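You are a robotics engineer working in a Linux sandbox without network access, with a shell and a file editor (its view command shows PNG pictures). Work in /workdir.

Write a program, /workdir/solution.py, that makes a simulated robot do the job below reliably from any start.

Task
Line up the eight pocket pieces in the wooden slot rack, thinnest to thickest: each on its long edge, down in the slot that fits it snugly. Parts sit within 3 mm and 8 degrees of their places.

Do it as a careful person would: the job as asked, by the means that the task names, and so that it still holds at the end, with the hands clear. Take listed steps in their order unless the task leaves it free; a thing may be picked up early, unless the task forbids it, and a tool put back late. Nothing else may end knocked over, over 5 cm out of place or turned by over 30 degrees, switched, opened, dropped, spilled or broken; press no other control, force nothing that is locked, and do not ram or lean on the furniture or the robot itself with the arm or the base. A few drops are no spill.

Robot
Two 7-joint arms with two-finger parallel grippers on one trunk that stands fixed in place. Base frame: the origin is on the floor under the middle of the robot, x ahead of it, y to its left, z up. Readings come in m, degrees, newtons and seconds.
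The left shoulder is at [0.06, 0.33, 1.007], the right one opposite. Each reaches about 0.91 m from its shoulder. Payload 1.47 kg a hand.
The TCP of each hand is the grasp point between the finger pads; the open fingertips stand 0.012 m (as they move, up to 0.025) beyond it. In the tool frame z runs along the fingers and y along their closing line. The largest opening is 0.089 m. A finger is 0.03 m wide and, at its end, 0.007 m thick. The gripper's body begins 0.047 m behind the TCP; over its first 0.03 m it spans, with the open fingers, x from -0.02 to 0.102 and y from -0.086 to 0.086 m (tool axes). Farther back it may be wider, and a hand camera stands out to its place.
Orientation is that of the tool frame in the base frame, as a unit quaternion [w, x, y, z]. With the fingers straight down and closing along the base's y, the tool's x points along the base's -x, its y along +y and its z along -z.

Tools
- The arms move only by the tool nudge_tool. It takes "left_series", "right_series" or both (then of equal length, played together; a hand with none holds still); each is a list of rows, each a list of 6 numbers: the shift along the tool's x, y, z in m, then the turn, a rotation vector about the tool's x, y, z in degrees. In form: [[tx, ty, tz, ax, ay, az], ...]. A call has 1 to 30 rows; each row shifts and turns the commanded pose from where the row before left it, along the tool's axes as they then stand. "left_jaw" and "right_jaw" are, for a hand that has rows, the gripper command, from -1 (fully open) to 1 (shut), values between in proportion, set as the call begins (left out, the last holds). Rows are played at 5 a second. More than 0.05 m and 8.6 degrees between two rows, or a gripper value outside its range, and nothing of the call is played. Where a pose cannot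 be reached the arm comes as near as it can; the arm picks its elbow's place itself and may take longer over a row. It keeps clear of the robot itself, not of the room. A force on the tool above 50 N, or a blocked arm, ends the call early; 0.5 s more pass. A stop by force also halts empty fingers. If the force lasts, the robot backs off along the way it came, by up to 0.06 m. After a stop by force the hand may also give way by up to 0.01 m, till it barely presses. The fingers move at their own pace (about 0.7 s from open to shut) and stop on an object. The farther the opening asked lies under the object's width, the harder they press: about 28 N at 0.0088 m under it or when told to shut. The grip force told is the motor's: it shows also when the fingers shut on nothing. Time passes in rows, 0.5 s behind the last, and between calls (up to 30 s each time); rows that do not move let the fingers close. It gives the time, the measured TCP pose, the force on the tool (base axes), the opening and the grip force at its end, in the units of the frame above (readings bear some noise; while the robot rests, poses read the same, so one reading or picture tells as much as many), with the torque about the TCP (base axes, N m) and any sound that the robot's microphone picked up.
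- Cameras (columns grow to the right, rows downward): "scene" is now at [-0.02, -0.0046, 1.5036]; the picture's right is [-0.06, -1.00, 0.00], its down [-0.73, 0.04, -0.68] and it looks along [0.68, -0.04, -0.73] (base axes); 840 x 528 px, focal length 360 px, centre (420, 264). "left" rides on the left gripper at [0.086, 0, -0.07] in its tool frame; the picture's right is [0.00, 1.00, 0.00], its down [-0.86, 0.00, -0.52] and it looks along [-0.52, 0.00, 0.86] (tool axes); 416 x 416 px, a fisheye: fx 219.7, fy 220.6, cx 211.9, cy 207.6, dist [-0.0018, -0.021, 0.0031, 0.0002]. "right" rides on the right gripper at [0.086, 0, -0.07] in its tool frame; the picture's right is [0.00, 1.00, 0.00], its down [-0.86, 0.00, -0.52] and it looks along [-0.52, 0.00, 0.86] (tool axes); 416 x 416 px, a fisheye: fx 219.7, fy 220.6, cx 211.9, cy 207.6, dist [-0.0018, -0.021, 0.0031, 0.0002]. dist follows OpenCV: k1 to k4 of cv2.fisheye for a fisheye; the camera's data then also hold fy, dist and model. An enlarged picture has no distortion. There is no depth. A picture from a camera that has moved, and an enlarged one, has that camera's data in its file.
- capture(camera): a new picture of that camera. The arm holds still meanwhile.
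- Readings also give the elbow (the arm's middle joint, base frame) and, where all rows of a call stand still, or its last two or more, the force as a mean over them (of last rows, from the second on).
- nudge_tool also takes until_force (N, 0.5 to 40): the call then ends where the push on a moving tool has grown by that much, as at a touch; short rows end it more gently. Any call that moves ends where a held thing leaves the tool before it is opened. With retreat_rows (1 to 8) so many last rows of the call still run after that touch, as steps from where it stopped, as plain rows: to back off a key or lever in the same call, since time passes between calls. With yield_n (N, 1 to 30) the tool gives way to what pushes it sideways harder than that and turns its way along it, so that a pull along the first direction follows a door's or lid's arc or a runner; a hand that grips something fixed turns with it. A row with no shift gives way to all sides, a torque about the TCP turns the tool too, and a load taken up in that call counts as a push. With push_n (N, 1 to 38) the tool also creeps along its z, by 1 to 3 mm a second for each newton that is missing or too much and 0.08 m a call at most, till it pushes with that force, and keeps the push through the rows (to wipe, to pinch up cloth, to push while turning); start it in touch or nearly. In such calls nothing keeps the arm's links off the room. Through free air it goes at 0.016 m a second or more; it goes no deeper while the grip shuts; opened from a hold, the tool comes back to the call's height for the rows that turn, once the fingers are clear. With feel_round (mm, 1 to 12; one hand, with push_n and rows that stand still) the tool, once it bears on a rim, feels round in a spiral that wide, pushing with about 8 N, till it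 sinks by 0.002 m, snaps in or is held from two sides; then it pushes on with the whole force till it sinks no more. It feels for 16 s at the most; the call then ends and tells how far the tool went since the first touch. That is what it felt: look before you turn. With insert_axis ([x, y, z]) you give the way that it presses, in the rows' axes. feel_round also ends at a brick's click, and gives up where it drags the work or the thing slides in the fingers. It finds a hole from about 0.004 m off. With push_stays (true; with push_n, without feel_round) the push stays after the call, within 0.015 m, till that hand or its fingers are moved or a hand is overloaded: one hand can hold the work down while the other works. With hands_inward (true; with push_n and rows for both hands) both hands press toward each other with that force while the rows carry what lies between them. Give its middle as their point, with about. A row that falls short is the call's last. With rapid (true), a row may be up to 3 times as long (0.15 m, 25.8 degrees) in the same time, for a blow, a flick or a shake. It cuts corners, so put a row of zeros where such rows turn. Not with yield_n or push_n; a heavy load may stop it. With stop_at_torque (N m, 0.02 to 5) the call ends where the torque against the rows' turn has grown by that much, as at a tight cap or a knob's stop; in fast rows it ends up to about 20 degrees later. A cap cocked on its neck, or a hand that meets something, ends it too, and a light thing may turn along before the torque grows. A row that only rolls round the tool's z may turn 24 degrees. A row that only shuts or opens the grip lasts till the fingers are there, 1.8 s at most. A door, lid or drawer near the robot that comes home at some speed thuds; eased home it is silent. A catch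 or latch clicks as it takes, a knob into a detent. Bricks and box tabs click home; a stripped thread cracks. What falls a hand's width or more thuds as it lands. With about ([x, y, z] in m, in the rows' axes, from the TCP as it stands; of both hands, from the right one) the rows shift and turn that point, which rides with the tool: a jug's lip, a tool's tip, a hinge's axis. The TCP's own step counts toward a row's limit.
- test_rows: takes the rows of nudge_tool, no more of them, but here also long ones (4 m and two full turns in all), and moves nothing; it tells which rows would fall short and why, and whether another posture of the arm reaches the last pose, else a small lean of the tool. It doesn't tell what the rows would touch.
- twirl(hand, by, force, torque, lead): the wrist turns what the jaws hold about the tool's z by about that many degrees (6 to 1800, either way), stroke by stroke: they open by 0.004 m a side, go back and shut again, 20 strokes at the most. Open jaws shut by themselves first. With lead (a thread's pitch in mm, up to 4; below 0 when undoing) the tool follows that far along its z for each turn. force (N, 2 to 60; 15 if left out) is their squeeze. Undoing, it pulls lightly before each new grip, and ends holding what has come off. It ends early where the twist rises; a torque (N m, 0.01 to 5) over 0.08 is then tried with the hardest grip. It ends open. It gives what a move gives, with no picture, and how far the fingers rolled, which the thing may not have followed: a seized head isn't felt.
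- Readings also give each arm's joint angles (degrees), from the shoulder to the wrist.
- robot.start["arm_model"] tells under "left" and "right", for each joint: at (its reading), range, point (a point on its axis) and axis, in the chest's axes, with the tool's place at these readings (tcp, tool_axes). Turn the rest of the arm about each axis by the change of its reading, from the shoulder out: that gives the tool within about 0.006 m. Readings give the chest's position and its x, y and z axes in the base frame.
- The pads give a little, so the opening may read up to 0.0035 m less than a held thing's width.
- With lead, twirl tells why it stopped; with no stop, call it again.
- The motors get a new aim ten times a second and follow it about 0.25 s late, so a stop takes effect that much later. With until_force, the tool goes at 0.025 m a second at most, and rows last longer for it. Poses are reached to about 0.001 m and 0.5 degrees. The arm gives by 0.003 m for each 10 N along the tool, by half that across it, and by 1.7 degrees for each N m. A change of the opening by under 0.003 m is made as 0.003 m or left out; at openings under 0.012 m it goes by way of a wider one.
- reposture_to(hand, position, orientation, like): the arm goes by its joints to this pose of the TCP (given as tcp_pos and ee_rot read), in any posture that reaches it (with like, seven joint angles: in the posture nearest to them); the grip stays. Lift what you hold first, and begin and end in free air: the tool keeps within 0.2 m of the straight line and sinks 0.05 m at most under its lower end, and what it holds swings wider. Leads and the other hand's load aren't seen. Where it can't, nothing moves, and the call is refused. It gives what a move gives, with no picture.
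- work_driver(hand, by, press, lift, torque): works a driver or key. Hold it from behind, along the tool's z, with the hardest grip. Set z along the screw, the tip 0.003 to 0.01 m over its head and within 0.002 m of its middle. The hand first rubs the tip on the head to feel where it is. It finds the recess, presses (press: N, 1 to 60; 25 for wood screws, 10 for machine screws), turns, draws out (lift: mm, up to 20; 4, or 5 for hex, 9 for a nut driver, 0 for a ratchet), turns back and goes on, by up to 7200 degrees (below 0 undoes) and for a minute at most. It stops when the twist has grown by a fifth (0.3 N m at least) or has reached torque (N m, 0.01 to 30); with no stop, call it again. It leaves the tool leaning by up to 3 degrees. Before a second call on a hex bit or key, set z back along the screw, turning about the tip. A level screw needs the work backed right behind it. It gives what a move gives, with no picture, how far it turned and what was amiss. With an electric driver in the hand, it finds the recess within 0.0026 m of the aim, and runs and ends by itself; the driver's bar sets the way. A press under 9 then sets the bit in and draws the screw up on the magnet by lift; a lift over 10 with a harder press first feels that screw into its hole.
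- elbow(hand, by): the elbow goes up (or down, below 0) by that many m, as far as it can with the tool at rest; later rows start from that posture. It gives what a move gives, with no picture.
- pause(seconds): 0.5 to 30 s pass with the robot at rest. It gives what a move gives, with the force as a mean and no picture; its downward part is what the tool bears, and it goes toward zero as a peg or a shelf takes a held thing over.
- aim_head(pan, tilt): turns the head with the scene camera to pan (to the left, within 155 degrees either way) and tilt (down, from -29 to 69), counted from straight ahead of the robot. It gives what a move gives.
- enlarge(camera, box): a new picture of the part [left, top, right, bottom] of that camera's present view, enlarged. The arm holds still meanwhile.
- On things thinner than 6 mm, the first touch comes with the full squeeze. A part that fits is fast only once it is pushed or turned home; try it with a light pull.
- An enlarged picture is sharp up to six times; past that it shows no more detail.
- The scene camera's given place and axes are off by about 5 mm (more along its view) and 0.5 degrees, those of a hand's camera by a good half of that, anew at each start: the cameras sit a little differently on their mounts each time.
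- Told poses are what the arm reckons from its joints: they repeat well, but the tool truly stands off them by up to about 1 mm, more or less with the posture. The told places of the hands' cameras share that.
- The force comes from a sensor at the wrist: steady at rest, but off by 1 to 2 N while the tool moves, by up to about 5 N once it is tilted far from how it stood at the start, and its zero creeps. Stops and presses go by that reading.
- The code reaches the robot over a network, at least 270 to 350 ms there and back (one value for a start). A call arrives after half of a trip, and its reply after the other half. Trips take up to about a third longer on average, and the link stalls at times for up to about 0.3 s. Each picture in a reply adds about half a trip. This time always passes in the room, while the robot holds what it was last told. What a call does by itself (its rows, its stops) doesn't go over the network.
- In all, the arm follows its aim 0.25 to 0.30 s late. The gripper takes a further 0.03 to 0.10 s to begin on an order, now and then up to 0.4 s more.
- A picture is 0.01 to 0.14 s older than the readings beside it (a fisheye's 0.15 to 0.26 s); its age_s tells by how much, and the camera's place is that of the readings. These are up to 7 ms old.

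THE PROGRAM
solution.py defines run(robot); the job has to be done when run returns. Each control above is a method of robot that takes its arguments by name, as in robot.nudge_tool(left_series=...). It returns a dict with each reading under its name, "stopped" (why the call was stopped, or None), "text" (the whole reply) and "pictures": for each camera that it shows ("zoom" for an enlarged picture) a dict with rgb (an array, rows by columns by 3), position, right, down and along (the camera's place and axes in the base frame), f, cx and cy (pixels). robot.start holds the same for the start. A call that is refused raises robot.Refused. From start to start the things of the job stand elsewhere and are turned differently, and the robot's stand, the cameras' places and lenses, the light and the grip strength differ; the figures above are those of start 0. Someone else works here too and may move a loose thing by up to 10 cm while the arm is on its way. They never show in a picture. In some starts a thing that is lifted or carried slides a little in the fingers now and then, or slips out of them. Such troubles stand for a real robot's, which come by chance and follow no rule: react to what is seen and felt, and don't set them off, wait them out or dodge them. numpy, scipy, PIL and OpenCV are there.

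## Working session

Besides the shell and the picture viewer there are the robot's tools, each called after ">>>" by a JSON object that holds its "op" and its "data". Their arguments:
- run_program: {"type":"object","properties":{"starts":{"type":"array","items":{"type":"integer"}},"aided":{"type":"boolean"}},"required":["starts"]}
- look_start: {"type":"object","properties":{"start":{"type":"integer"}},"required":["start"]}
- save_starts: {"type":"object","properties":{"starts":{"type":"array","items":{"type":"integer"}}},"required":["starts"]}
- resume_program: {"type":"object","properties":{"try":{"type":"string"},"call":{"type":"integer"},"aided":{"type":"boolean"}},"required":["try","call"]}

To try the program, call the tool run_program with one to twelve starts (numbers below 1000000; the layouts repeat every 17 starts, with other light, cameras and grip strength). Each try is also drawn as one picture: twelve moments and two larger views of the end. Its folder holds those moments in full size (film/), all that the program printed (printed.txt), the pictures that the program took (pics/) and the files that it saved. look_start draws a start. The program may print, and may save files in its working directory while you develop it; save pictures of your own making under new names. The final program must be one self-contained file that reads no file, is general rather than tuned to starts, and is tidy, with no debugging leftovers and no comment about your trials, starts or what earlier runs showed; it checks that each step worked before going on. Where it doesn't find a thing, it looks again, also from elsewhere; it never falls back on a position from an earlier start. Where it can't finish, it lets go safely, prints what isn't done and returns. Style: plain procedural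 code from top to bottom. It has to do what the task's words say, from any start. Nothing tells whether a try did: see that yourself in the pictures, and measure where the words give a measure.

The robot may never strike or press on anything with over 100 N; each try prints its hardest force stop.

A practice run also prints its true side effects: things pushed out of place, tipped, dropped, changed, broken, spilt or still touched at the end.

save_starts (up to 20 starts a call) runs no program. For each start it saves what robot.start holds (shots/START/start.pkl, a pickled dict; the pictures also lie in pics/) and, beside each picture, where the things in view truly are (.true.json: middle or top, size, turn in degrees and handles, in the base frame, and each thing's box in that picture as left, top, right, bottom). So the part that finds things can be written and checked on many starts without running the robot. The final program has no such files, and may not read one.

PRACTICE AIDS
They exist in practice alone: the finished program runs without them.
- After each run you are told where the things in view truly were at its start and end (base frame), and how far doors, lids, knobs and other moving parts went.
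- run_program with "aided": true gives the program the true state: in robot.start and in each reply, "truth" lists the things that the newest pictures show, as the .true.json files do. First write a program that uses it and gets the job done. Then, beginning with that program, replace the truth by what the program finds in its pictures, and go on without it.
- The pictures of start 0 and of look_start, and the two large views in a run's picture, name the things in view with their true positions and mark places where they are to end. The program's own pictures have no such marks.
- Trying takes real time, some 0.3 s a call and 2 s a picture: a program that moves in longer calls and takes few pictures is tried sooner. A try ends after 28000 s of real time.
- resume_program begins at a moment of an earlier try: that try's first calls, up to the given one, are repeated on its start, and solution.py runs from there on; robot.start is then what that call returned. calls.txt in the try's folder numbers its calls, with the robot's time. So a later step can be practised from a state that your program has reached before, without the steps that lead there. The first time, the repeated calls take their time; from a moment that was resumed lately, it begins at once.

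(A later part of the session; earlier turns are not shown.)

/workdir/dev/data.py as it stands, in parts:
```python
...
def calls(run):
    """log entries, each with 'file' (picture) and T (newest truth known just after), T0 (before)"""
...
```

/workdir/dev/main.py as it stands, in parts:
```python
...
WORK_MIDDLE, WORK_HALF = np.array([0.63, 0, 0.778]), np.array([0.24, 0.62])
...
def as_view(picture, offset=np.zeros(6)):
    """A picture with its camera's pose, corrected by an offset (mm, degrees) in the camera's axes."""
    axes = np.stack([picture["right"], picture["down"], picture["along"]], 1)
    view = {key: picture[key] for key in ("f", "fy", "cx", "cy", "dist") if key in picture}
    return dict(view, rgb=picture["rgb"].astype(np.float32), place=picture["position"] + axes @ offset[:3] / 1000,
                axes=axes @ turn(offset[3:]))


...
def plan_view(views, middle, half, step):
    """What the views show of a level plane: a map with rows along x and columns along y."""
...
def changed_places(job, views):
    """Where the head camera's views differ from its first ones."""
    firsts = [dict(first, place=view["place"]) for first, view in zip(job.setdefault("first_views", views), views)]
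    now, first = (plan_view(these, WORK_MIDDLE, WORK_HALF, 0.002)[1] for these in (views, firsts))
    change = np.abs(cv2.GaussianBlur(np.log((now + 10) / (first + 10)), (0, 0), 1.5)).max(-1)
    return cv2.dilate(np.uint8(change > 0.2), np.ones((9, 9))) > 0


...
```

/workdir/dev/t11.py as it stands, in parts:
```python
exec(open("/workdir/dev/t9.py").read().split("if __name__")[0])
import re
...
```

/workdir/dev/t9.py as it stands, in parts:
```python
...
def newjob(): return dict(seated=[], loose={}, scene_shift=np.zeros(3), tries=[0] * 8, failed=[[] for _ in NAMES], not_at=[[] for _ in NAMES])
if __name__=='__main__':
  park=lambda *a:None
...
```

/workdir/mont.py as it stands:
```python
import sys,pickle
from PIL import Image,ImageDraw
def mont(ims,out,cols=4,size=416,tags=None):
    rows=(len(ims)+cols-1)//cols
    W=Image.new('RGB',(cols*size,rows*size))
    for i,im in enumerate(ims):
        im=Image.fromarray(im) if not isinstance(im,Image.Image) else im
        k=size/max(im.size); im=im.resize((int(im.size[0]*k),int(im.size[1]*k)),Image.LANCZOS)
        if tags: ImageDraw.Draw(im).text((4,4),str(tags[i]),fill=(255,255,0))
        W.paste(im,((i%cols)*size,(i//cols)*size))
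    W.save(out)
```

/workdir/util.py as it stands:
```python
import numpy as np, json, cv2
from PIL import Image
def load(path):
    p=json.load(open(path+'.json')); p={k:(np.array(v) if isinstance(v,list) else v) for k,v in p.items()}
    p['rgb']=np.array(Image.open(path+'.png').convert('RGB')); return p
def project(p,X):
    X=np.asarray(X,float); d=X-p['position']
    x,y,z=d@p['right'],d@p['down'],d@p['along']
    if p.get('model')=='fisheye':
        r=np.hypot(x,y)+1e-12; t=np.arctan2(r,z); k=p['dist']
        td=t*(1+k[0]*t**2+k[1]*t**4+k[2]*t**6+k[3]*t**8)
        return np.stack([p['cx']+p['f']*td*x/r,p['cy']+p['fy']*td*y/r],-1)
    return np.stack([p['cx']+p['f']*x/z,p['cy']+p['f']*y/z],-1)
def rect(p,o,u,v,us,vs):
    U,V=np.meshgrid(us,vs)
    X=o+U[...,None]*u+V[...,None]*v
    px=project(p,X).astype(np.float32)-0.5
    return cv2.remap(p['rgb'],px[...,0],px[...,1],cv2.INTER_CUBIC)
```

>>> {"op": "run_program", "data": {"starts": [1,2,3,7], "aided": true}}

```text
start 1: the program ran to its end; ended at 1105 s after 453 calls; force stops 0; side effects: none; picture: runs/015_start1/film.png
truly, at the start (base frame, m): slot rack middle [0.542, -0.04, 0.778], turned 77.0 degrees; bottle opener middle [0.498, -0.355, 0.781], turned -81.0 degrees; key finder middle [0.603, 0.317, 0.783], turned -107.0 degrees; keyring light middle [0.585, -0.262, 0.781], turned 83.0 degrees; pocket loupe middle [0.497, 0.246, 0.783], turned -91.0 degrees; pocket compass middle [0.515, 0.334, 0.784], turned 83.0 degrees; pill case middle [0.588, -0.352, 0.782], turned -98.0 degrees; pocket tape measure middle [0.495, -0.265, 0.785], turned -86.0 degrees; pocket level middle [0.586, 0.229, 0.781], turned -105.0 degrees; line-up parts board middle [0.541, -0.308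, 0.764], turned -89.0 degrees; line-up parts board middle [0.55, 0.281, 0.764], turned -101.0 degrees; steel carabiner middle [0.719, -0.379, 0.767], turned -82.0 degrees; capsule cap middle [0.72, -0.447, 0.802], turned -90.0 degrees; pill capsule middle [0.72, -0.447, 0.782], turned -90.0 degrees; orange slider pen middle [0.763, -0.402, 0.769], turned -86.0 degrees
truly, at the end (base frame, m): slot rack middle [0.541, -0.04, 0.778], turned 76.0 degrees; bottle opener middle [0.5, -0.174, 0.796], turned -103.0 degrees; key finder middle [0.509, -0.143, 0.798], turned 77.0 degrees; keyring light middle [0.516, -0.108, 0.796], turned 76.0 degrees; pocket loupe middle [0.525, -0.072, 0.796], turned -104.0 degrees; pocket compass middle [0.535, -0.034, 0.797], turned 76.0 degrees; pill case middle [0.543, 0.006, 0.795], turned -104.0 degrees; pocket tape measure middle [0.554, 0.048, 0.796], turned -103.0 degrees; pocket level middle [0.566, 0.091, 0.792], turned -104.0 degrees; line-up parts board middle [0.542, -0.308, 0.764], turned -89.0 degrees; capsule cap middle [0.72, -0.447, 0.802], turned -90.0 degrees; yellow fob light middle [0.717, -0.489, 0.768], turned -29.0 degrees; fob light button middle [0.726, -0.494, 0.773], slid to -0.0 (shut 0.0, open 0.002); pill capsule middle [0.72, -0.447, 0.782], turned -90.0 degrees; digital caliper middle [0.732, 0.641, 0.763], turned -88.0 degrees; line-up parts board middle [0.55, 0.281, 0.764], turned -101.0 degrees
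truly, parts that move: caliper slider slides from 0 (shut) to 150 (open) mm: -0 at the start, -0 to -0 on the way, -0 at the end; fob light button slides from 0 (shut) to 2 (open) mm: -0 at the start, -0 to -0 on the way, -0 at the end; carabiner gate turns from 0 (shut) to 32 (open) degrees: -0 at the start, -0 to -0 on the way, -0 at the end; tare key slides from 0 (shut) to 2 (open) mm: -0 at the start, -0 to -0 on the way, -0 at the end; lifting lever turns from 0 (shut) to 38 (open) degrees: -0 at the start, -0 to -0 on the way, -0 at the end; gauge plunger slides from 0 (shut) to 30 (open) mm: -0 at the start, -0 to -0 on the way, -0 at the end; scale power key slides from 0 (shut) to 2 (open) mm: -0 at the start, -0 to -0 on the way, -0 at the end; orange pen thumb slider slides from 0 (shut) to 8 (open) mm: 0 at the start, 0 to 0 on the way, 0 at the end
All eight pieces stand in their slots.

start 2: the program ran to its end; ended at 1124 s after 482 calls; force stops 0; side effects: none; picture: runs/015_start2/film.png
truly, at the start (base frame, m): slot rack middle [0.531, 0.006, 0.775], turned 109.0 degrees; bottle opener middle [0.517, -0.373, 0.781], turned -75.0 degrees; key finder middle [0.594, 0.378, 0.783], turned -103.0 degrees; keyring light middle [0.595, -0.273, 0.781], turned 89.0 degrees; pocket loupe middle [0.494, 0.299, 0.783], turned -87.0 degrees; pocket compass middle [0.504, 0.389, 0.784], turned 87.0 degrees; pill case middle [0.606, -0.362, 0.782], turned -92.0 degrees; pocket tape measure middle [0.506, -0.283, 0.785], turned -80.0 degrees; pocket level middle [0.583, 0.289, 0.781], turned -101.0 degrees; line-up parts board middle [0.544, 0.339, 0.764], turned -97.0 degrees; line-up parts board middle [0.556, -0.323, 0.764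], turned -83.0 degrees; pocket scale middle [0.772, 0.398, 0.769], turned -93.0 degrees
truly, at the end (base frame, m): slot rack middle [0.531, 0.006, 0.775], turned 109.0 degrees; bottle opener middle [0.57, -0.128, 0.791], turned -71.0 degrees; key finder middle [0.56, -0.097, 0.793], turned -71.0 degrees; keyring light middle [0.547, -0.064, 0.791], turned 108.0 degrees; pocket loupe middle [0.537, -0.029, 0.793], turned -71.0 degrees; pocket compass middle [0.524, 0.008, 0.794], turned 109.0 degrees; pill case middle [0.508, 0.046, 0.792], turned -71.0 degrees; pocket tape measure middle [0.494, 0.087, 0.795], turned -71.0 degrees; pocket level middle [0.48, 0.13, 0.791], turned -71.0 degrees; line-up parts board middle [0.544, 0.339, 0.764], turned -97.0 degrees; line-up parts board middle [0.556, -0.323, 0.764], turned -83.0 degrees; capsule cap middle [0.72, -0.447, 0.802], turned -90.0 degrees; yellow fob light middle [0.717, -0.489, 0.768], turned -29.0 degrees; fob light button middle [0.726, -0.494, 0.773], slid to -0.0 (shut 0.0, open 0.002); pill capsule middle [0.72, -0.447, 0.782], turned -90.0 degrees; digital caliper middle [0.732, 0.641, 0.763], turned -88.0 degrees
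truly, parts that move: caliper slider slides from 0 (shut) to 150 (open) mm: -0 at the start, -0 to -0 on the way, -0 at the end; fob light button slides from 0 (shut) to 2 (open) mm: -0 at the start, -0 to -0 on the way, -0 at the end; carabiner gate turns from 0 (shut) to 32 (open) degrees: -0 at the start, -0 to -0 on the way, -0 at the end; tare key slides from 0 (shut) to 2 (open) mm: -0 at the start, -0 to -0 on the way, -0 at the end; lifting lever turns from 0 (shut) to 38 (open) degrees: -0 at the start, -0 to -0 on the way, -0 at the end; orange pen thumb slider slides from 0 (shut) to 8 (open) mm: 0 at the start, 0 to 0 on the way, 0 at the end; gauge plunger slides from 0 (shut) to 30 (open) mm: -0 at the start, -0 to -0 on the way, -0 at the end; scale power key slides from 0 (shut) to 2 (open) mm: -0 at the start, -0 to -0 on the way, -0 at the end
All eight pieces stand in their slots.

start 3: the program ran to its end; ended at 1418 s after 574 calls; force stops 0; side effects: none; picture: runs/015_start3/film.png
truly, at the start (base frame, m): slot rack middle [0.6, 0.103, 0.775], turned -93.0 degrees; bottle opener middle [0.506, -0.234, 0.781], turned -81.0 degrees; key finder middle [0.606, 0.492, 0.783], turned -97.0 degrees; keyring light middle [0.595, -0.142, 0.781], turned 83.0 degrees; pocket loupe middle [0.514, 0.404, 0.783], turned -81.0 degrees; pocket compass middle [0.516, 0.494, 0.784], turned 93.0 degrees; pill case middle [0.596, -0.232, 0.782], turned -98.0 degrees; pocket tape measure middle [0.505, -0.144, 0.785], turned -86.0 degrees; pocket level middle [0.604, 0.402, 0.781], turned -95.0 degrees; line-up parts board middle [0.56, 0.448, 0.764], turned -91.0 degrees; line-up parts board middle [0.551, -0.188, 0.764],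 turned -89.0 degrees; pocket scale middle [0.772, 0.498, 0.769], turned -93.0 degrees; steel carabiner middle [0.719, -0.279, 0.767], turned -82.0 degrees
truly, at the end (base frame, m): slot rack middle [0.599, 0.103, 0.775], turned -93.0 degrees; bottle opener middle [0.614, 0.243, 0.791], turned -93.0 degrees; key finder middle [0.612, 0.21, 0.793], turned -93.0 degrees; keyring light middle [0.611, 0.175, 0.791], turned 87.0 degrees; pocket loupe middle [0.609, 0.138, 0.793], turned -93.0 degrees; pocket compass middle [0.606, 0.099, 0.794], turned 87.0 degrees; pill case middle [0.605, 0.058, 0.792], turned -93.0 degrees; pocket tape measure middle [0.603, 0.015, 0.795], turned -93.0 degrees; pocket level middle [0.598, 0.293, 0.773], turned -108.0 degrees; line-up parts board middle [0.56, 0.448, 0.764], turned -91.0 degrees; scale power key middle [0.73, 0.534, 0.777], slid to -0.0 (shut 0.0, open 0.002); tare key middle [0.726, 0.466, 0.777], slid to -0.0 (shut 0.0, open 0.002)
truly, parts that move: scale power key slides from 0 (shut) to 2 (open) mm: -0 at the start, -0 to -0 on the way, -0 at the end; tare key slides from 0 (shut) to 2 (open) mm: -0 at the start, -0 to -0 on the way, -0 at the end; carabiner gate turns from 0 (shut) to 32 (open) degrees: -0 at the start, -0 to -0 on the way, -0 at the end; lifting lever turns from 0 (shut) to 38 (open) degrees: -0 at the start, -0 to -0 on the way, -0 at the end; fob light button slides from 0 (shut) to 2 (open) mm: -0 at the start, -0 to -0 on the way, -0 at the end; orange pen thumb slider slides from 0 (shut) to 8 (open) mm: 0 at the start, 0 to 0 on the way, 0 at the end; gauge plunger slides from 0 (shut) to 30 (open) mm: -0 at the start, -0 to -0 on the way, -0 at the end
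Not in its slot: pocket level

start 7: the program ran to its end; ended at 974 s after 430 calls; force stops 0; side effects: capsule tipped; capsule was pushed out of place; picture: runs/015_start7/film.png
truly, at the start (base frame, m): slot rack middle [0.584, -0.007, 0.778], turned 107.0 degrees; bottle opener middle [0.559, -0.411, 0.781], turned -87.0 degrees; key finder middle [0.668, 0.31, 0.783], turned -94.0 degrees; keyring light middle [0.657, -0.329, 0.781], turned 77.0 degrees; pocket loupe middle [0.581, 0.217, 0.783], turned -78.0 degrees; pocket compass middle [0.578, 0.307, 0.784], turned 96.0 degrees; pill case middle [0.649, -0.419, 0.782], turned -104.0 degrees; pocket tape measure middle [0.568, -0.321, 0.785], turned -92.0 degrees; pocket level middle [0.671, 0.22, 0.781], turned -92.0 degrees
truly, at the end (base frame, m): slot rack middle [0.584, -0.007, 0.778], turned 107.0 degrees; bottle opener middle [0.681, 0.079, 0.773], turned -90.0 degrees; key finder middle [0.606, -0.112, 0.794], turned -73.0 degrees; keyring light middle [0.596, -0.078, 0.793], turned 107.0 degrees; pocket loupe middle [0.585, -0.043, 0.795], turned -73.0 degrees; pocket compass middle [0.575, -0.005, 0.797], turned -73.0 degrees; pill case middle [0.563, 0.034, 0.796], turned -73.0 degrees; pocket tape measure middle [0.551, 0.075, 0.799], turned -73.0 degrees; pocket level middle [0.538, 0.118, 0.797], turned -73.0 degrees; line-up parts board middle [0.608, -0.37, 0.764], turned -95.0 degrees
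truly, parts that move: carabiner gate turns from 0 (shut) to 32 (open) degrees: -0 at the start, -0 to -0 on the way, -0 at the end; lifting lever turns from 0 (shut) to 38 (open) degrees: -0 at the start, -0 to -0 on the way, -0 at the end; tare key slides from 0 (shut) to 2 (open) mm: -0 at the start, -0 to -0 on the way, -0 at the end; scale power key slides from 0 (shut) to 2 (open) mm: -0 at the start, -0 to -0 on the way, -0 at the end; gauge plunger slides from 0 (shut) to 30 (open) mm: -0 at the start, -0 to -0 on the way, -0 at the end; orange pen thumb slider slides from 0 (shut) to 8 (open) mm: 0 at the start, 0 to 0 on the way, 0 at the end; white pen thumb slider slides from 0 (shut) to 8 (open) mm: 0 at the start, 0 to 0 on the way, 0 at the end; blue pen thumb slider slides from 0 (shut) to 8 (open) mm: 0 at the start, 0 to 0 on the way, 0 at the end
Not in its slot: bottle opener, pocket loupe
```

```bash
cd /workdir && cat > dev/brief.py <<'E'
import sys,re
# one line per attempt; attempts that went smoothly are only named
for run in sys.argv[1:]:
    print('==',run); blocks=[[]]
    for l in open(f'/workdir/runs/{run}/notes.txt'):
        l=re.sub(r'\s+',' ',l.strip())
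        if ' PIECE ' in l: blocks.append([])
        blocks[-1].append(l)
    for b in blocks:
        out=[]; odd=False
        for l in b:
            n,l=l.split(' ',1)
            if l.startswith('PIECE'): out.append(n+l[6:])
            elif l.startswith('measure'):
                m=re.match(r'measure \d (\d) (\S+) (\S+) (\S+) \[(.*)\] (\w+) (\S+)',l); p=[round(float(v)) for v in m[5].split()]
                out.append(f'm({m[2]},{m[3]} {p[0]},{p[1]},{p[2]} {m[6][0]}{m[7]})'); odd|=m[6]=='flat' or float(m[2])<0.75
            elif l.startswith('hold'):
                m=re.match(r"hold \d \('(\S+)', .*'lean': (\d+), 'width': (?:np.float64\()?([\d.]+).*'(\S+)'\)",l)
                out.append(f'h({m[1]} l{m[2]} w{float(m[3])*1000:.0f} {m[4]})' if m else 'hNone'); odd|=not m
            elif l.startswith('pick'):
                w=l.split(); out.append(f'p({w[2][0]} {w[3]} {float(w[4])*1000:.1f})'); odd|=w[2]!='True'
            elif l.startswith('pass'): out.append(l[:22]); odd=True
            elif l.startswith('spot'): out.append(re.sub(r'(\.\d)\d+',r'\1',l)); odd=True
            elif l.startswith('down'): out.append('d'+l[5:].split(']')[0]+']')
            elif l.startswith('FEEL'): out.append('F'+l[5:].split(']')[0]+']'+('T/O' if l.endswith('None') else '')); odd=True
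            elif l.startswith('NOT ARRIVED'): out.append('NA'+l[11:].split(']')[0]+']'+('LEFT' if 'left the tool' in l else 'FORCE' if 'force' in l or 'blocked' in l else '')); odd=True
            elif l.startswith('INJECTED'): out.append('DROP'); odd=True
            elif l.startswith('REFUSED'): out.append(l[:80]); odd=True
            elif l.startswith('TEXT') and 'heard' in l: out.append('thud'); odd=True
            elif l.startswith('fit_rack') and float(l.split()[1])<0.65: out.append('rack'+l.split()[1]); odd=True
            elif l.startswith('SURVEY'):
                out.append(('ABOVE' if 'True' in l[:12] else 'S')+str(l.split('seated ')[1].split(']')[0].count(',')+1)); odd=True
            elif l.startswith('shift'): out.append(l.split(']')[0]+']')
        print(' '.join(out) if odd else out[0] if out else '')
E
python dev/brief.py 015_start3 015_start7
```

```text
== 015_start3
S1 shift [-1.58 0.15 -0. ]
[15]7 left t=42 m(0.83,0.58 604,402,782 u174) m(0.93,0.52 604,403,782 u173) h(-0.37 l0 w22 -7) p(T -0.4 21.9) DROP S1
[30]0 right t=67 m(0.89,0.58 508,-234,781 u8) m(0.95,0.91 507,-234,781 u9) h(0.21 l40 w8 9) p(T 0.9 8.1) DROP ABOVE1
[52]7 left t=126 m(0.91,0.39 596,293,774 u161) m(1.00,0.87 597,293,774 u161) h(3.95 l40 w22 -19) p(F 16.2 37.5) S1
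[65]0 left t=159 m(0.86,0.58 608,222,802 u8) m(0.93,0.29 607,221,802 u8) h(-0.18 l0 w8 8) p(T -0.1 8.1) d[ 0.82 0.84 11.48] F[ 0.02 -0.82 -0.72]
[84]7 left t=201 m(1.00,0.37 597,294,774 u161) m(1.00,0.87 597,292,774 u161) h(5.15 l40 w22 -19) p(F 3.2 37.5) S1
[96]4 left t=220
[111]3 left t=258 m(0.93,0.16 514,405,783 u8) m(1.00,0.19 515,405,783 u8) h(-0.36 l0 w14 8) p(T 1.1 14.1) DROP S2
[126]1 left t=281 m(1.00,0.72 606,493,783 u172) m(1.00,0.91 606,493,783 u172) h(-0.45 l0 w10 -8) p(T -0.4 9.9) d[ 0.41 0.88 11.55] F[-2.82 -2.03 -0.55]T/O NA left [-5. -8.8 -6.2]
[143]2 right t=336 m(0.93,0.77 596,-143,782 u173) m(1.00,0.89 596,-143,782 u172) h(0.19 l30 w12 -8) p(T -0.3 12.0) DROP S3
[160]2 left t=370 m(0.97,0.96 605,15,796 f177) m(0.93,0.97 603,15,796 f-3) h(0.42 l0 w58 87) p(T -3.0 57.9) spot 0.1 [500. 10. 760.] 0.0 S3
[178]5 right t=418
[196]6 right t=459
[211]3 left t=486 m(1.00,0.08 497,298,767 f3) m(1.00,0.45 498,298,767 f4) h(0.13 l0 w58 -86) p(T -2.9 57.9) pass 0.0579 0.0141 [0. spot 0.2 [500. 140. 760.] 0.0 S5
[239]3 left t=553
[254]2 left t=590 m(1.00,0.76 496,10,766 f92) m(0.95,0.70 496,10,766 f92) h(0.00 l0 w58 2) p(T -3.0 57.9) pass 0.0579 0.012 [-0. spot 0.1 [500. 20. 760.] 0.0 S6
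[280]7 left t=646 m(1.00,0.38 598,294,774 u161) m(0.99,0.70 597,294,774 u161) h(5.56 l0 w58 71) p(F 13.1 74.1) S6
[292]7 left t=679 m(1.00,0.37 598,295,774 u161) m(1.00,0.86 598,293,774 u161) h(6.35 l40 w22 -19) p(F 3.4 37.5) ABOVE3
[311]6 left t=726
[314]4 left t=746
[316]0 left t=748 m(0.34,0.36 437,-6,773 u90) S5
[323]7 right t=757 m(0.85,0.74 598,293,774 u162) m(1.00,0.79 598,293,774 u161) h(6.55 l40 w58 71) p(F 14.6 74.1) S5
[335]2 left t=795 m(0.98,0.62 502,21,774 u-0) m(1.00,0.46 501,21,774 u-1) h(-0.02 l0 w12 -1) p(T -0.9 12.0) rack0.61 d[ 0.74 -0.42 0.22]
[350]0 left t=834 m(0.43,0.23 579,345,773 u-2) ABOVE4
[364]6 left t=859
[367]4 left t=879
[369]0 left t=882 m(0.43,0.42 429,453,773 u90) m(0.31,0.33 433,488,764 f89) S6
[378]0 left t=896
[380]7 left t=911 m(1.00,0.38 598,295,774 u161) m(0.99,0.69 597,293,774 u161) h(6.76 l0 w58 71) p(F 13.2 74.1) S7
[392]7 left t=932 m(1.00,0.37 598,294,774 u161) m(1.00,0.87 598,293,774 u161) h(7.55 l40 w22 -19) p(F 3.3 38.7) S7
[404]7 right t=962 m(0.99,0.76 598,292,774 u162) m(1.00,0.80 599,292,774 u161) h(7.75 l40 w58 71) p(F 14.5 74.1) NA right [4.2 0.8 2.6] ABOVE4
[423]6 left t=1016
[426]4 left t=1035
[428]0 left t=1037 m(0.46,0.43 431,493,773 u90) m(0.32,0.42 433,479,764 f89) S6
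[437]0 left t=1055
[439]7 left t=1068 m(0.99,0.37 598,294,774 u161) m(0.98,0.72 597,294,774 u161) h(7.96 l0 w58 71) p(F 13.3 74.1) S7
[451]7 left t=1089 m(1.00,0.38 598,294,774 u161) m(1.00,0.86 598,294,774 u161) h(8.75 l40 w22 -19) p(F 3.3 38.4) ABOVE4
[470]6 left t=1138
[473]4 left t=1158
[475]0 left t=1160 m(0.46,0.43 431,495,773 u90) m(0.35,0.40 433,491,764 f89) S6
[484]0 left t=1176
[486]7 right t=1190 m(0.99,0.76 598,293,774 u162) m(1.00,0.79 598,293,774 u161) h(8.95 l40 w58 71) p(F 14.4 74.1) S7
[500]7 left t=1225 m(0.99,0.38 598,294,774 u161) m(0.99,0.69 597,293,774 u161) h(9.16 l0 w58 71) p(F 13.1 74.1) ABOVE4
[519]6 left t=1271
[522]4 left t=1289
[524]0 right t=1291 m(0.53,0.43 720,-191,773 u2) m(0.57,0.48 699,-165,764 f90) m(0.54,0.40 726,-188,773 u2) m(0.53,0.40 759,-189,773 u-0) S6
[539]0 left t=1319
[541]7 left t=1332 m(1.00,0.38 598,294,774 u161) m(1.00,0.85 598,294,774 u161) h(9.95 l40 w22 -19) p(F 3.2 38.1) S7
[553]7 right t=1352 m(0.86,0.74 598,292,774 u162) m(1.00,0.79 598,293,774 u161) h(10.15 l40 w58 71) p(F 14.5 74.1) S7
[565]7 left t=1387 m(1.00,0.37 598,294,774 u161) m(0.99,0.67 597,294,774 u161) h(10.36 l0 w58 71) p(F 13.7 73.5)
== 015_start7
S1 shift [-1.63 1.14 0. ]
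[19]1 left t=44
[34]3 left t=73
[49]4 left t=99 m(0.97,0.41 578,307,784 u6) m(0.98,0.54 578,308,784 u6) h(-0.28 l0 w16 6) p(T -0.2 16.0) DROP S2
[64]7 left t=121 m(0.90,0.50 671,221,782 u178) m(0.86,0.41 672,221,782 u-3) h(-0.21 l0 w22 -3) p(T -0.3 22.0) DROP S2
[79]6 right t=155
[94]5 right t=191 m(0.85,0.41 650,-419,782 u166) m(0.85,0.41 650,-418,782 u166) h(-0.35 l0 w18 -14) p(T 0.8 18.0) DROP S3
[109]7 left t=216
[125]5 right t=252
[142]2 right t=284
[159]0 right t=311 m(0.84,0.59 560,-410,781 u3) m(0.97,0.78 561,-410,781 u3) h(-0.40 l0 w8 3) p(T -0.5 8.0) DROP S6
[174]0 right t=334 m(0.82,0.78 620,-213,764 f28) m(0.82,0.65 619,-213,764 f28) h(0.10 l0 w58 -62) p(T -2.9 58.0) pass 0.058 0.008 [0.4, spot 0.4 [680. 80. 760.] 0.0 S6
[200]0 right t=404 m(0.88,0.77 842,-424,773 u88) m(0.94,0.72 843,-423,773 u88) h(1.89 l30 w58 -2) p(T 0.5 0.0) ABOVE1
[221]6 left t=454
[224]7 left t=474 m(0.85,0.00 772,341,774 u87) S2
[231]5 left t=485
[233]3 right t=501 m(0.76,0.44 771,-430,775 u103) m(0.68,0.35 763,-425,767 f105) m(0.74,0.38 763,-424,767 f107) h(1.86 l20 w58 17) p(T 2.3 0.0) S3
[252]2 right t=538
[254]3 right t=555 m(0.66,0.61 850,-549,775 u175) m(0.60,0.29 851,-550,767 f-3) h(1.86 l40 w30 -3) p(T 3.0 16.5) ABOVE2
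[276]4 right t=599 m(0.81,0.42 812,-404,776 u94) m(0.93,-0.00 777,-395,776 u95) S2
[285]2 right t=623 m(0.68,0.41 804,-475,774 u123) m(0.62,0.37 804,-475,766 f115) h(1.95 l30 w58 25) p(T 1.4 44.0) S2
[300]4 left t=659 m(1.00,0.53 575,288,776 f7) m(0.98,0.58 573,288,776 f8) h(0.12 l0 w58 -82) p(T -3.4 58.0) pass 0.058 0.016 [0.8, d[ 0.74 0.91 13.09] F[-1.16 -0.31 1. ]
[325]5 left t=727
[329]7 left t=739
[331]2 right t=742
[335]0 left t=752 NA left [-1.29 3.69 -4.26] m(0.49,0.43 738,218,773 u89) m(0.61,0.44 732,214,773 u90) h(0.54 l30 w8 -90) p(T 0.1 0.0) ABOVE1
[359]6 right t=800 m(0.68,0.43 762,-511,777 u142) m(0.72,0.45 763,-510,777 u145) h(-0.13 l20 w20 -35) p(T 1.4 0.0) S1
[373]4 right t=835
[375]2 right t=852
[377]5 left t=855
[381]6 left t=866
[383]7 left t=868
[385]3 right t=870 m(0.77,0.60 825,-395,775 u92) m(0.68,0.73 826,-409,775 u92) m(0.65,0.73 826,-410,775 u92) h(3.10 l30 w58 2) p(T -0.1 13.5) S6
[403]3 right t=903 m(0.72,0.64 877,-424,775 u92) m(0.72,0.66 877,-418,775 u92) h(4.39 l40 w58 2) p(T 0.1 14.0) S6
[417]3 right t=937 m(0.70,0.63 877,-421,775 u93) m(0.72,0.58 876,-406,775 u90) m(0.68,0.66 877,-398,775 u92) h(5.61 l40 w58 2) p(T -0.1 0.0)
```

```bash
cd /workdir && grep "^\[200\]\|^\[221\]\|^\[174\]" runs/015_start7/notes.txt | cut -c1-200; grep "^\[311\]" runs/015_start3/notes.txt | cut -c1-160; cat dev/mont.py | head -20; python - <<'E'
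import sys; sys.path[:0]=['/workdir/dev']
from data import *
L=calls('/workdir/runs/015_start7')
for l in L[195:222]:
    if 'file' in l: print(l['n'],l['file'][-14:])
E
```

```text
[174] boards [(0.89, array([0.62, 0.26]), 2), (0.9, array([ 0.61, -0.37]), -6)]
[174] find_rack 1.01 [574. -10.] 106
[174]   seated? 1 0.81 0.84 0.1 [2.75 0.01 0.  ] [ 0.34 -0.23  1.15]
[174]   seated? 3 0.96 0.20 0.2 [0.98 0.63 0.  ] [ 3.55 -0.03  1.08]
[174]   seated? 6 0.90 0.77 0.5 [ 0.53 -0.92  0.  ] [-3.18 -1.13 -0.51]
[174]   seated? 7 0.97 0.89 0.7 [0.96 1.23 0.  ] [ 3.45 -1.42  0.75]
[174]   seated? 5 0.99 0.67 0.4 [0.99 1.13 0.  ] [ 3.88 -0.75  1.02]
[174]   seated? 2 0.99 0.61 0.1 [1.35 0.61 0.  ] [ 2.53 -0.28  0.97]
[174]   sight 0 2.07[ 611 -213] 2.06[ 615 -211] 1.92[576 291]
[174]   sight 4 2.96[568 287] 2.93[568 287] 1.46[504 114]
[174] SURVEY False seated [1, 3, 6, 7, 5, 2] {0: ([611, -213, 773], 'up'), 4: ([568, 287, 776], 'flat')}
[174] PIECE 0 right t=334
[200] boards [(0.89, array([0.62, 0.26]), 2), (0.9, array([ 0.61, -0.37]), -6)]
[200] find_rack 1.02 [574. -10.] 106
[200]   seated? 1 0.84 0.82 0.3 [2.55 0.4  0.  ] [ 2.25 -0.46  1.16]
[200]   seated? 3 0.97 0.20 0.1 [1.  0.7 0. ] [ 3.92 -0.06  1.02]
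[200]   seated? 6 0.88 0.76 0.5 [ 0.39 -0.93  0.  ] [-2.95 -1.17 -0.52]
[200]   seated? 7 0.99 0.89 0.7 [1.01 1.23 0.  ] [ 2.77 -1.49  0.72]
[200]   seated? 5 0.99 0.67 0.4 [0.99 1.14 0.  ] [ 4.03 -0.72  0.98]
[200]   seated? 2 0.99 0.62 0.1 [1.37 0.6  0.  ] [ 2.62 -0.29  0.96]
[200]   sight 0 1.97[ 845 -427] 1.92[576 291] 1.75[728 222]
[200]   sight 4 2.96[568 287] 2.93[568 287] 1.46[504 114]
[200] SURVEY False seated [1, 3, 6, 7, 5, 2] {0: ([845, -427, 764], 'flat'), 4: ([568, 287, 776], 'flat')}
[200] PIECE 0 right t=404
[221] boards [(0.65, array([0.62, 0.26]), 2), (0.72, array([ 0.61, -0.37]), -4)]
[221] find_rack 0.77 [574. -10.] 106
[221]   seated? 1 0.14 0.73 0.1 [ 1.48 -1.88  0.  ] [-1.41  0.    0.86]
[221]   seated? 3 0.26 0.16 -0.1 [1.81 0.05 0.  ] [-2.31  0.05 -2.21]
[221]   seated? 6 0.30 0.36 0.0 [-0.77  3.34  0.  ] [ 1.09 -0.05 -3.07]
[221]   seated? 7 0.14 0.03 -0.2 [-0.5   3.05  0.  ] [ 0.66 -0.04 -0.09]
[221]   seated? 5 0.11 0.08 -0.1 [-0.17  0.34  0.  ] [ 2.4  -0.04 -2.02]
[221]   seated? 2 0.13 0.16 -0.0 [ 1.73 -1.62  0.  ] [-1.2  -0.06  4.64]
[221]   sight 0 2.21[ 848 -465] 1.99[ 839 -423] 1.85[681  82]
[221]   sight 2 1.83[ 776 -520] 1.77[790 366] 1.57[572 286]
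[221]   sight 3 2.10[ 754 -485] 1.93[ 853 -553] 1.93[ 756 -539]
[221]   sight 4 2.22[ 815 -418] 2.13[ 817 -448] 2.12[572 286]
[221]   sight 5 1.96[ 849 -410] 1.93[ 851 -426] 1.82[ 853 -463]
[221]   sight 6 2.12[551  75] 2.06[551  75] 1.86[ 784 -551]
[221]   sight 7 1.67[787 361] 1.56[ 777 -519] 1.56[ 775 -476]
[221] SURVEY True seated [1] {0: ([848, -465, 773], 'up'), 2: ([776, -520, 774], 'up'), 3: ([754, -485, 775], 'up'), 4: ([815, -418, 776], 'up'), 5: ([849, -410, 774], 'up'), 6: ([551, 75, 807], 'up')
[221] PIECE 6 left t=454
[311] boards [(0.91, array([0.56, 0.45]), -2), (0.85, array([ 0.55, -0.19]), 2)]
[311] find_rack 0.82 [606. 106.] 266
[311]   seated? 0 0.21 0.39 0.2 [-0.29 -0.43  0.  ] [0.58 0.   1.09]
[311]   seated? 4 0.41 0.02 -0.3 [1.86 2.99 0.  ] [12.77  0.1   1.13]
[311]   seated? 1 0.50 0.44 0.1 [ 0.98 -1.15  0.  ] [-4.53 -0.21 -0.23]
[311]   seated? 5 0.47 0.37 -0.6 [ 2.39 -2.66  0.  ] [ 5.13 -0.01  0.51]
[311]   seated? 6 0.65 -0.03 0.6 [ 4.25 -2.    0.  ] [-8.56 -0.23  0.36]
[311]   seated? 3 0.60 0.39 -1.5 [-0.38 -0.36  0.  ] [14.13  0.1   0.57]
[311]   sight 0 1.93[443   1] 1.80[460 524] 1.69[606 286]
[311]   sight 2 2.35[502  21] 2.28[502  21] 1.74[611 101]
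[311]   sight 4 1.76[606 118] 1.67[607  13] 1.57[604 111]
[311]   sight 6 1.99[608  15] 1.96[604  15] 1.71[609 107]
[311]   sight 7 2.02[597 285] 2.02[591 285] 1.58[507  15]
[311] SURVEY True seated [1, 5, 3] {0: ([443, 1, 773], 'up'), 2: ([502, 21, 774], 'up'), 4: ([606, 118, 798], 'flat'), 6: ([608, 15, 807], 'up'), 7: ([597, 285,
[311] PIECE 6 left t=726
198 /pics/232_zoom
199 /pics/233_zoom
200 /pics/234_zoom
202 /pics/237_zoom
204 /pics/239_zoom
212 /pics/247_zoom
213 /pics/248_zoom
214 /pics/249_zoom
216 /pics/252_zoom
218 /pics/254_zoom
221 /pics/257_zoomcat: dev/mont.py: No such file or directory
```

```bash
cd /workdir && python - <<'E'
from PIL import Image
p='runs/015_start7/pics/'
im=Image.new('RGB',(1680,528+416))
im.paste(Image.open(p+'232_zoom.png'),(0,0)); im.paste(Image.open(p+'234_zoom.png'),(840,0))
for k,n in enumerate(('254','252','257','239')): 
    i=Image.open(p+n+'_zoom.png'); print(i.size); im.paste(i.resize((416,416)),(k*420,528))
im.save('dev/v.png')
E
```

```text
(416, 416)
(416, 416)
(416, 416)
(416, 416)
```

View /workdir/dev/v.png

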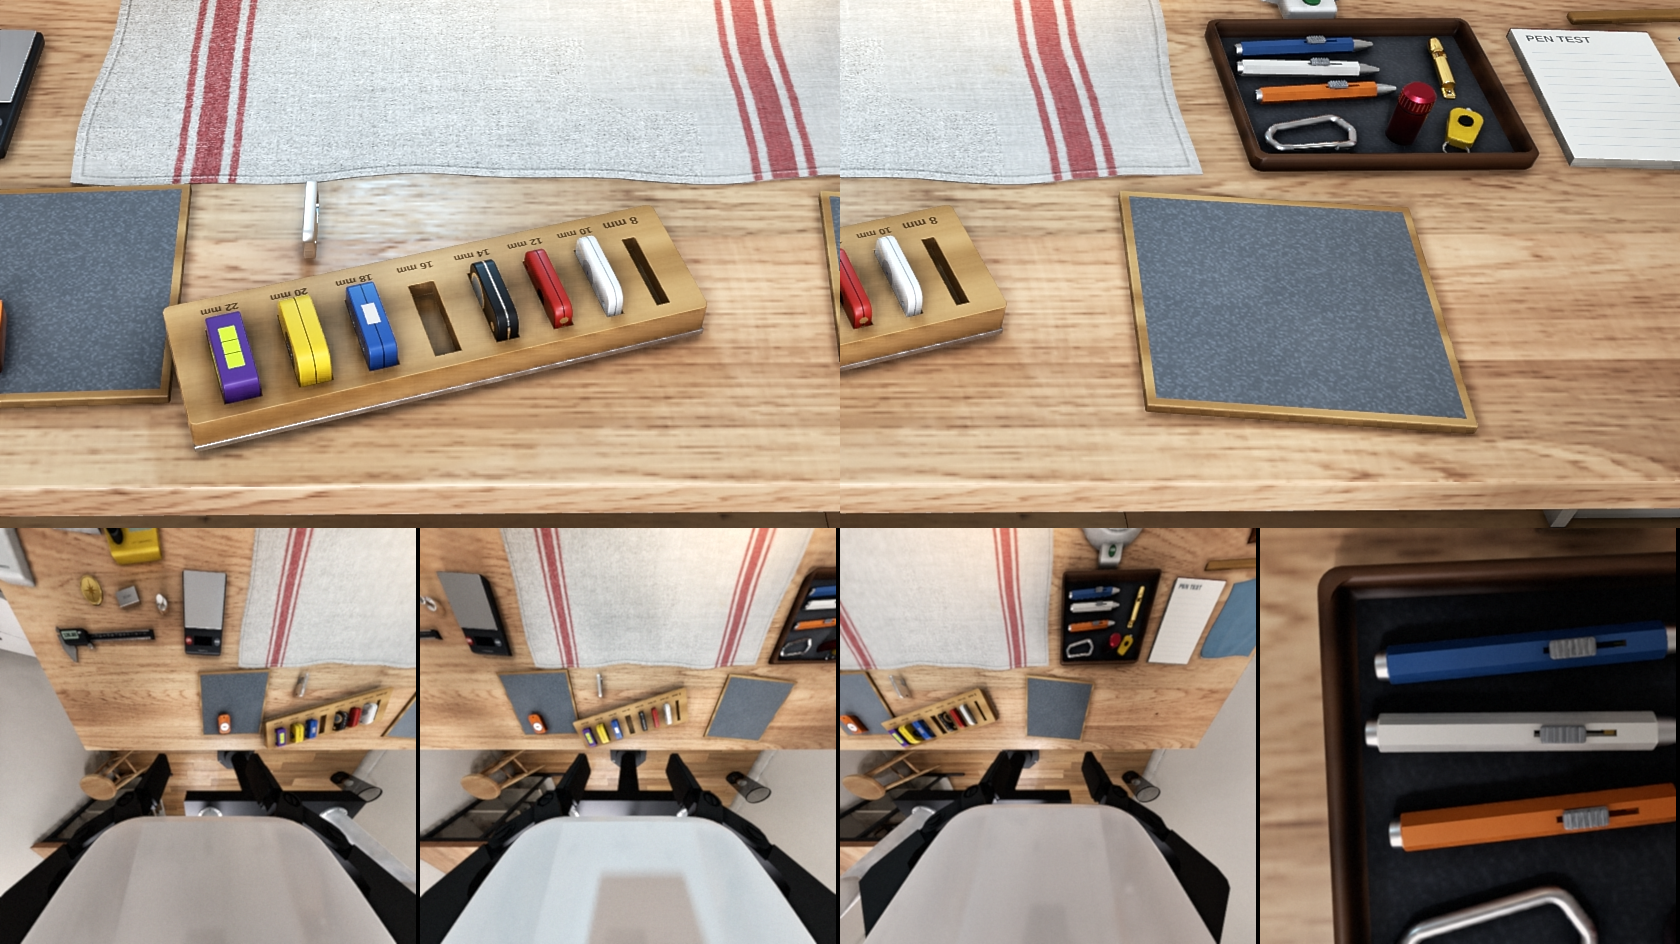

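```bash
cd /workdir && cat runs/015_start7/pics/252_zoom.json | head -c 700; echo; cat dev/t9.py | head -30; cat > dev/t12.py <<'E'
exec(open("/workdir/dev/t9.py").read().split("if __name__")[0])
L=calls('/workdir/runs/015_start7')
print(L[215]['args'])
S=[l for l in L if l['call']=='enlarge' and l['args']['camera']=='scene']
V=[[as_view(load(l['file'])) for l in S[k:k+3]] for k in range(0,len(S),3)]
print([ (S[k]['n'],np.round(V[k//3][2]['axes'][:,2],4)) for k in range(0,len(S),3)][:9])
job={}; changed_places(job,V[0])
k=[S[k]['n'] for k in range(0,len(S),3)].index(198)
ch=changed_places(job,V[k]); g,c,s=plan_view(V[k],WORK_MIDDLE,WORK_HALF,0.002); c0=plan_view(V[0],WORK_MIDDLE,WORK_HALF,0.002)[1]
im=np.vstack([c0[::-1,::-1],c[::-1,::-1],(c*(0.35+0.65*ch[...,None]))[::-1,::-1]]).astype(np.uint8)
cv2.imwrite('/workdir/dev/v.png',cv2.resize(im[...,::-1],None,fx=1.5,fy=1.5))
E
cd dev && python t12.py
```

```text
{"position": [0.653, 0.0015, 1.0816], "right": [0.0015, -1.0, -0.0006], "down": [-0.9315, -0.0017, 0.3638], "along": [-0.3638, 0.0001, -0.9315], "f": 97.0, "cx": 207.8, "cy": 207.8, "age_s": 0.244}
import sys,time; sys.path[:0]=['/workdir/dev']
from data import *
import numpy as np
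np.set_printoptions(precision=2,suppress=True,linewidth=200)
def note(*a): print(*a)
exec(open('/workdir/dev/main.py').read())
from PIL import Image
from mont import mont
def newjob(): return dict(seated=[], loose={}, scene_shift=np.zeros(3), tries=[0] * 8, failed=[[] for _ in NAMES], not_at=[[] for _ in NAMES])
if __name__=='__main__':
  park=lambda *a:None
  for r in sorted(glob.glob('/workdir/runs/009_*')):
    L=calls(r); job=newjob()
    for part in (0,1):
        P=[l for l in L if l['call']=='enlarge' and l['args']['camera']=='scene'][3*part:3*part+3]
        T=L[P[-1]['n']]['T']; vs=[as_view(load(l['file'])) for l in P]; t0=time.time()
        scene_look=lambda job:vs
        lines=[]; note=lambda *a:lines.append(a)
        survey(job)
        print(r[-2:],part,'%.0fs'%(time.time()-t0),*[a for a in lines[0][1]],lines[1])
        for i in range(8):
            d=(job['loose'][i][0]-T[NAMES[i]]['centre'])*1000 if i in job['loose'] else np.full(3,99)
            fl=abs(T[NAMES[i]]['tilt']-90)<45
            if np.linalg.norm(d)>28 or fl!=lies_flat(job['loose'][i]): print('   BAD',i,d,T[NAMES[i]]['centre'],T[NAMES[i]]['tilt'],i in job['loose'] and lies_flat(job['loose'][i]),*lines[2+i])
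{'camera': 'left', 'box': [90, 0, 335, 245]}
[(5, array([ 0.67, -0.  , -0.74])), (62, array([ 0.67, -0.  , -0.74])), (77, array([ 0.67, -0.  , -0.74])), (107, array([ 0.67, -0.  , -0.74])), (172, array([ 0.67, -0.  , -0.74])), (198, array([ 0.67, -0.  , -0.74])), (212, array([ 0.67, -0.  , -0.74])), (229, array([ 0.67, -0.  , -0.74])), (250, array([ 0.67, -0.  , -0.74]))]
```

View /workdir/dev/v.png

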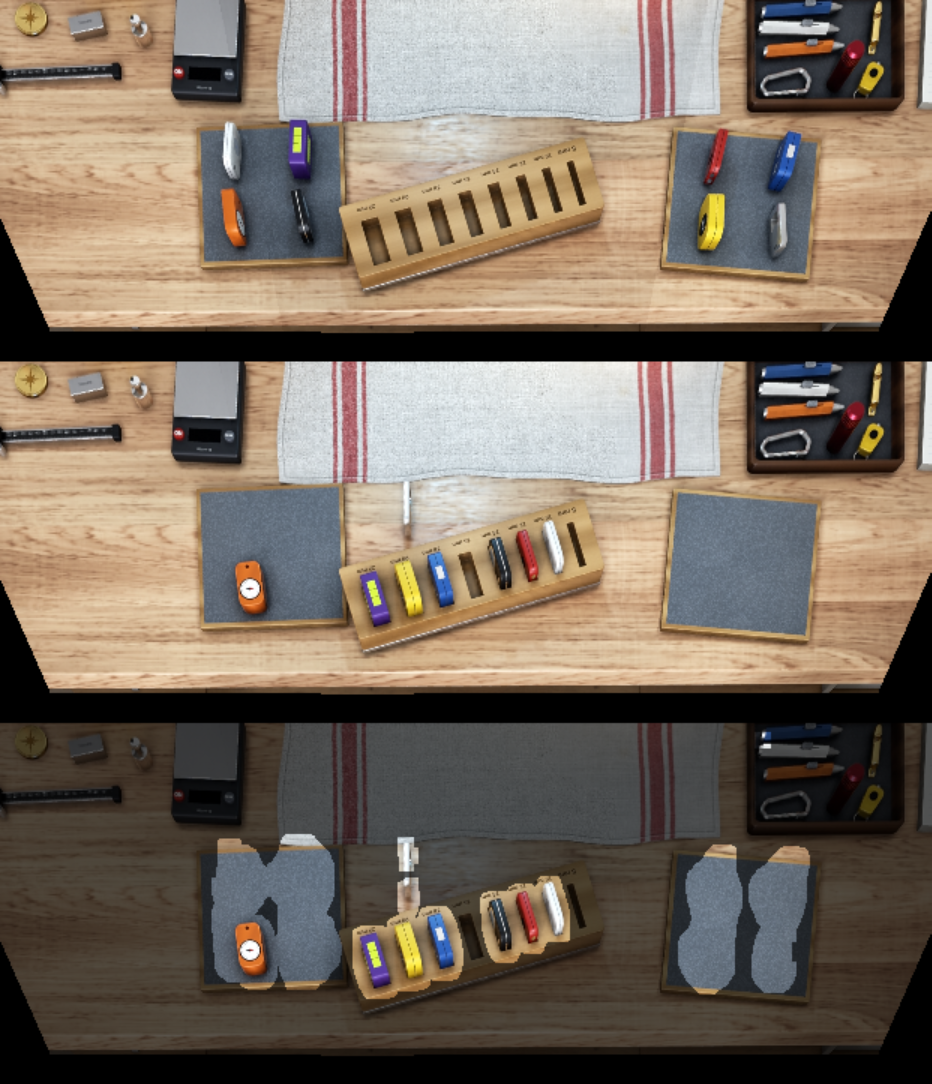

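```bash
cd /workdir/dev && python - <<'E'
from data import *
import glob
rows=set()
for r in glob.glob('/workdir/runs/015_*')+glob.glob('/workdir/runs/00[2-6]*'):
    try: L=calls(r)
    except Exception: continue
    for l in L:
        if l['call']=='enlarge' and l['args']['camera']!='scene' and 'file' in l:
            j=json.load(open(l['file']+'.json')); b=l['args']['box']
            rows.add((b[2]-b[0],tuple(b),j['f'],j['cx'],j['cy']))
rows=sorted(rows)
for r in rows[::max(1,len(rows)//18)]+rows[-8:]: print(r)
E
```

```text
(115, (114, 185, 229, 301), 694.8, 357.4, 76.4)
(120, (189, 151, 309, 271), 693.4, 75.6, 195.3)
(123, (187, 149, 310, 272), 673.7, 80.4, 197.5)
(129, (191, 144, 320, 273), 630.1, 63.4, 204.8)
(132, (133, 175, 265, 307), 618.8, 251.4, 98.4)
(136, (105, 144, 241, 280), 595.8, 331.4, 193.2)
(142, (179, 140, 321, 282), 566.5, 91.2, 197.0)
(147, (174, 136, 321, 283), 545.5, 102.0, 201.9)
(150, (175, 134, 325, 284), 529.6, 97.0, 203.6)
(153, (135, 105, 288, 258), 526.8, 208.9, 282.8)
(155, (171, 132, 326, 287), 509.7, 103.9, 202.1)
(157, (172, 131, 329, 287), 503.0, 99.0, 203.7)
(163, (123, 107, 286, 269), 491.9, 228.8, 262.2)
(164, (134, 132, 298, 296), 498.6, 196.2, 189.9)
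(167, (127, 107, 294, 274), 479.2, 211.7, 254.1)
(171, (134, 101, 305, 272), 461.0, 187.0, 264.2)
(176, (124, 109, 300, 285), 453.7, 207.5, 235.7)
(181, (132, 95, 313, 276), 426.3, 179.8, 264.5)
(246, (89, 0, 335, 246), 97.0, 207.8, 207.8)
(245, (90, 0, 335, 245), 97.0, 207.8, 207.8)
(245, (91, 0, 336, 244), 97.0, 207.8, 207.8)
(246, (87, 0, 333, 245), 97.0, 207.8, 207.8)
(246, (88, 0, 334, 246), 97.0, 207.8, 207.8)
(246, (89, 0, 335, 245), 97.0, 207.8, 207.8)
(246, (89, 0, 335, 246), 97.0, 207.8, 207.8)
(246, (90, 0, 336, 245), 97.0, 207.8, 207.8)
(246, (92, 0, 338, 246), 130.8, 135.3, 280.3)
```

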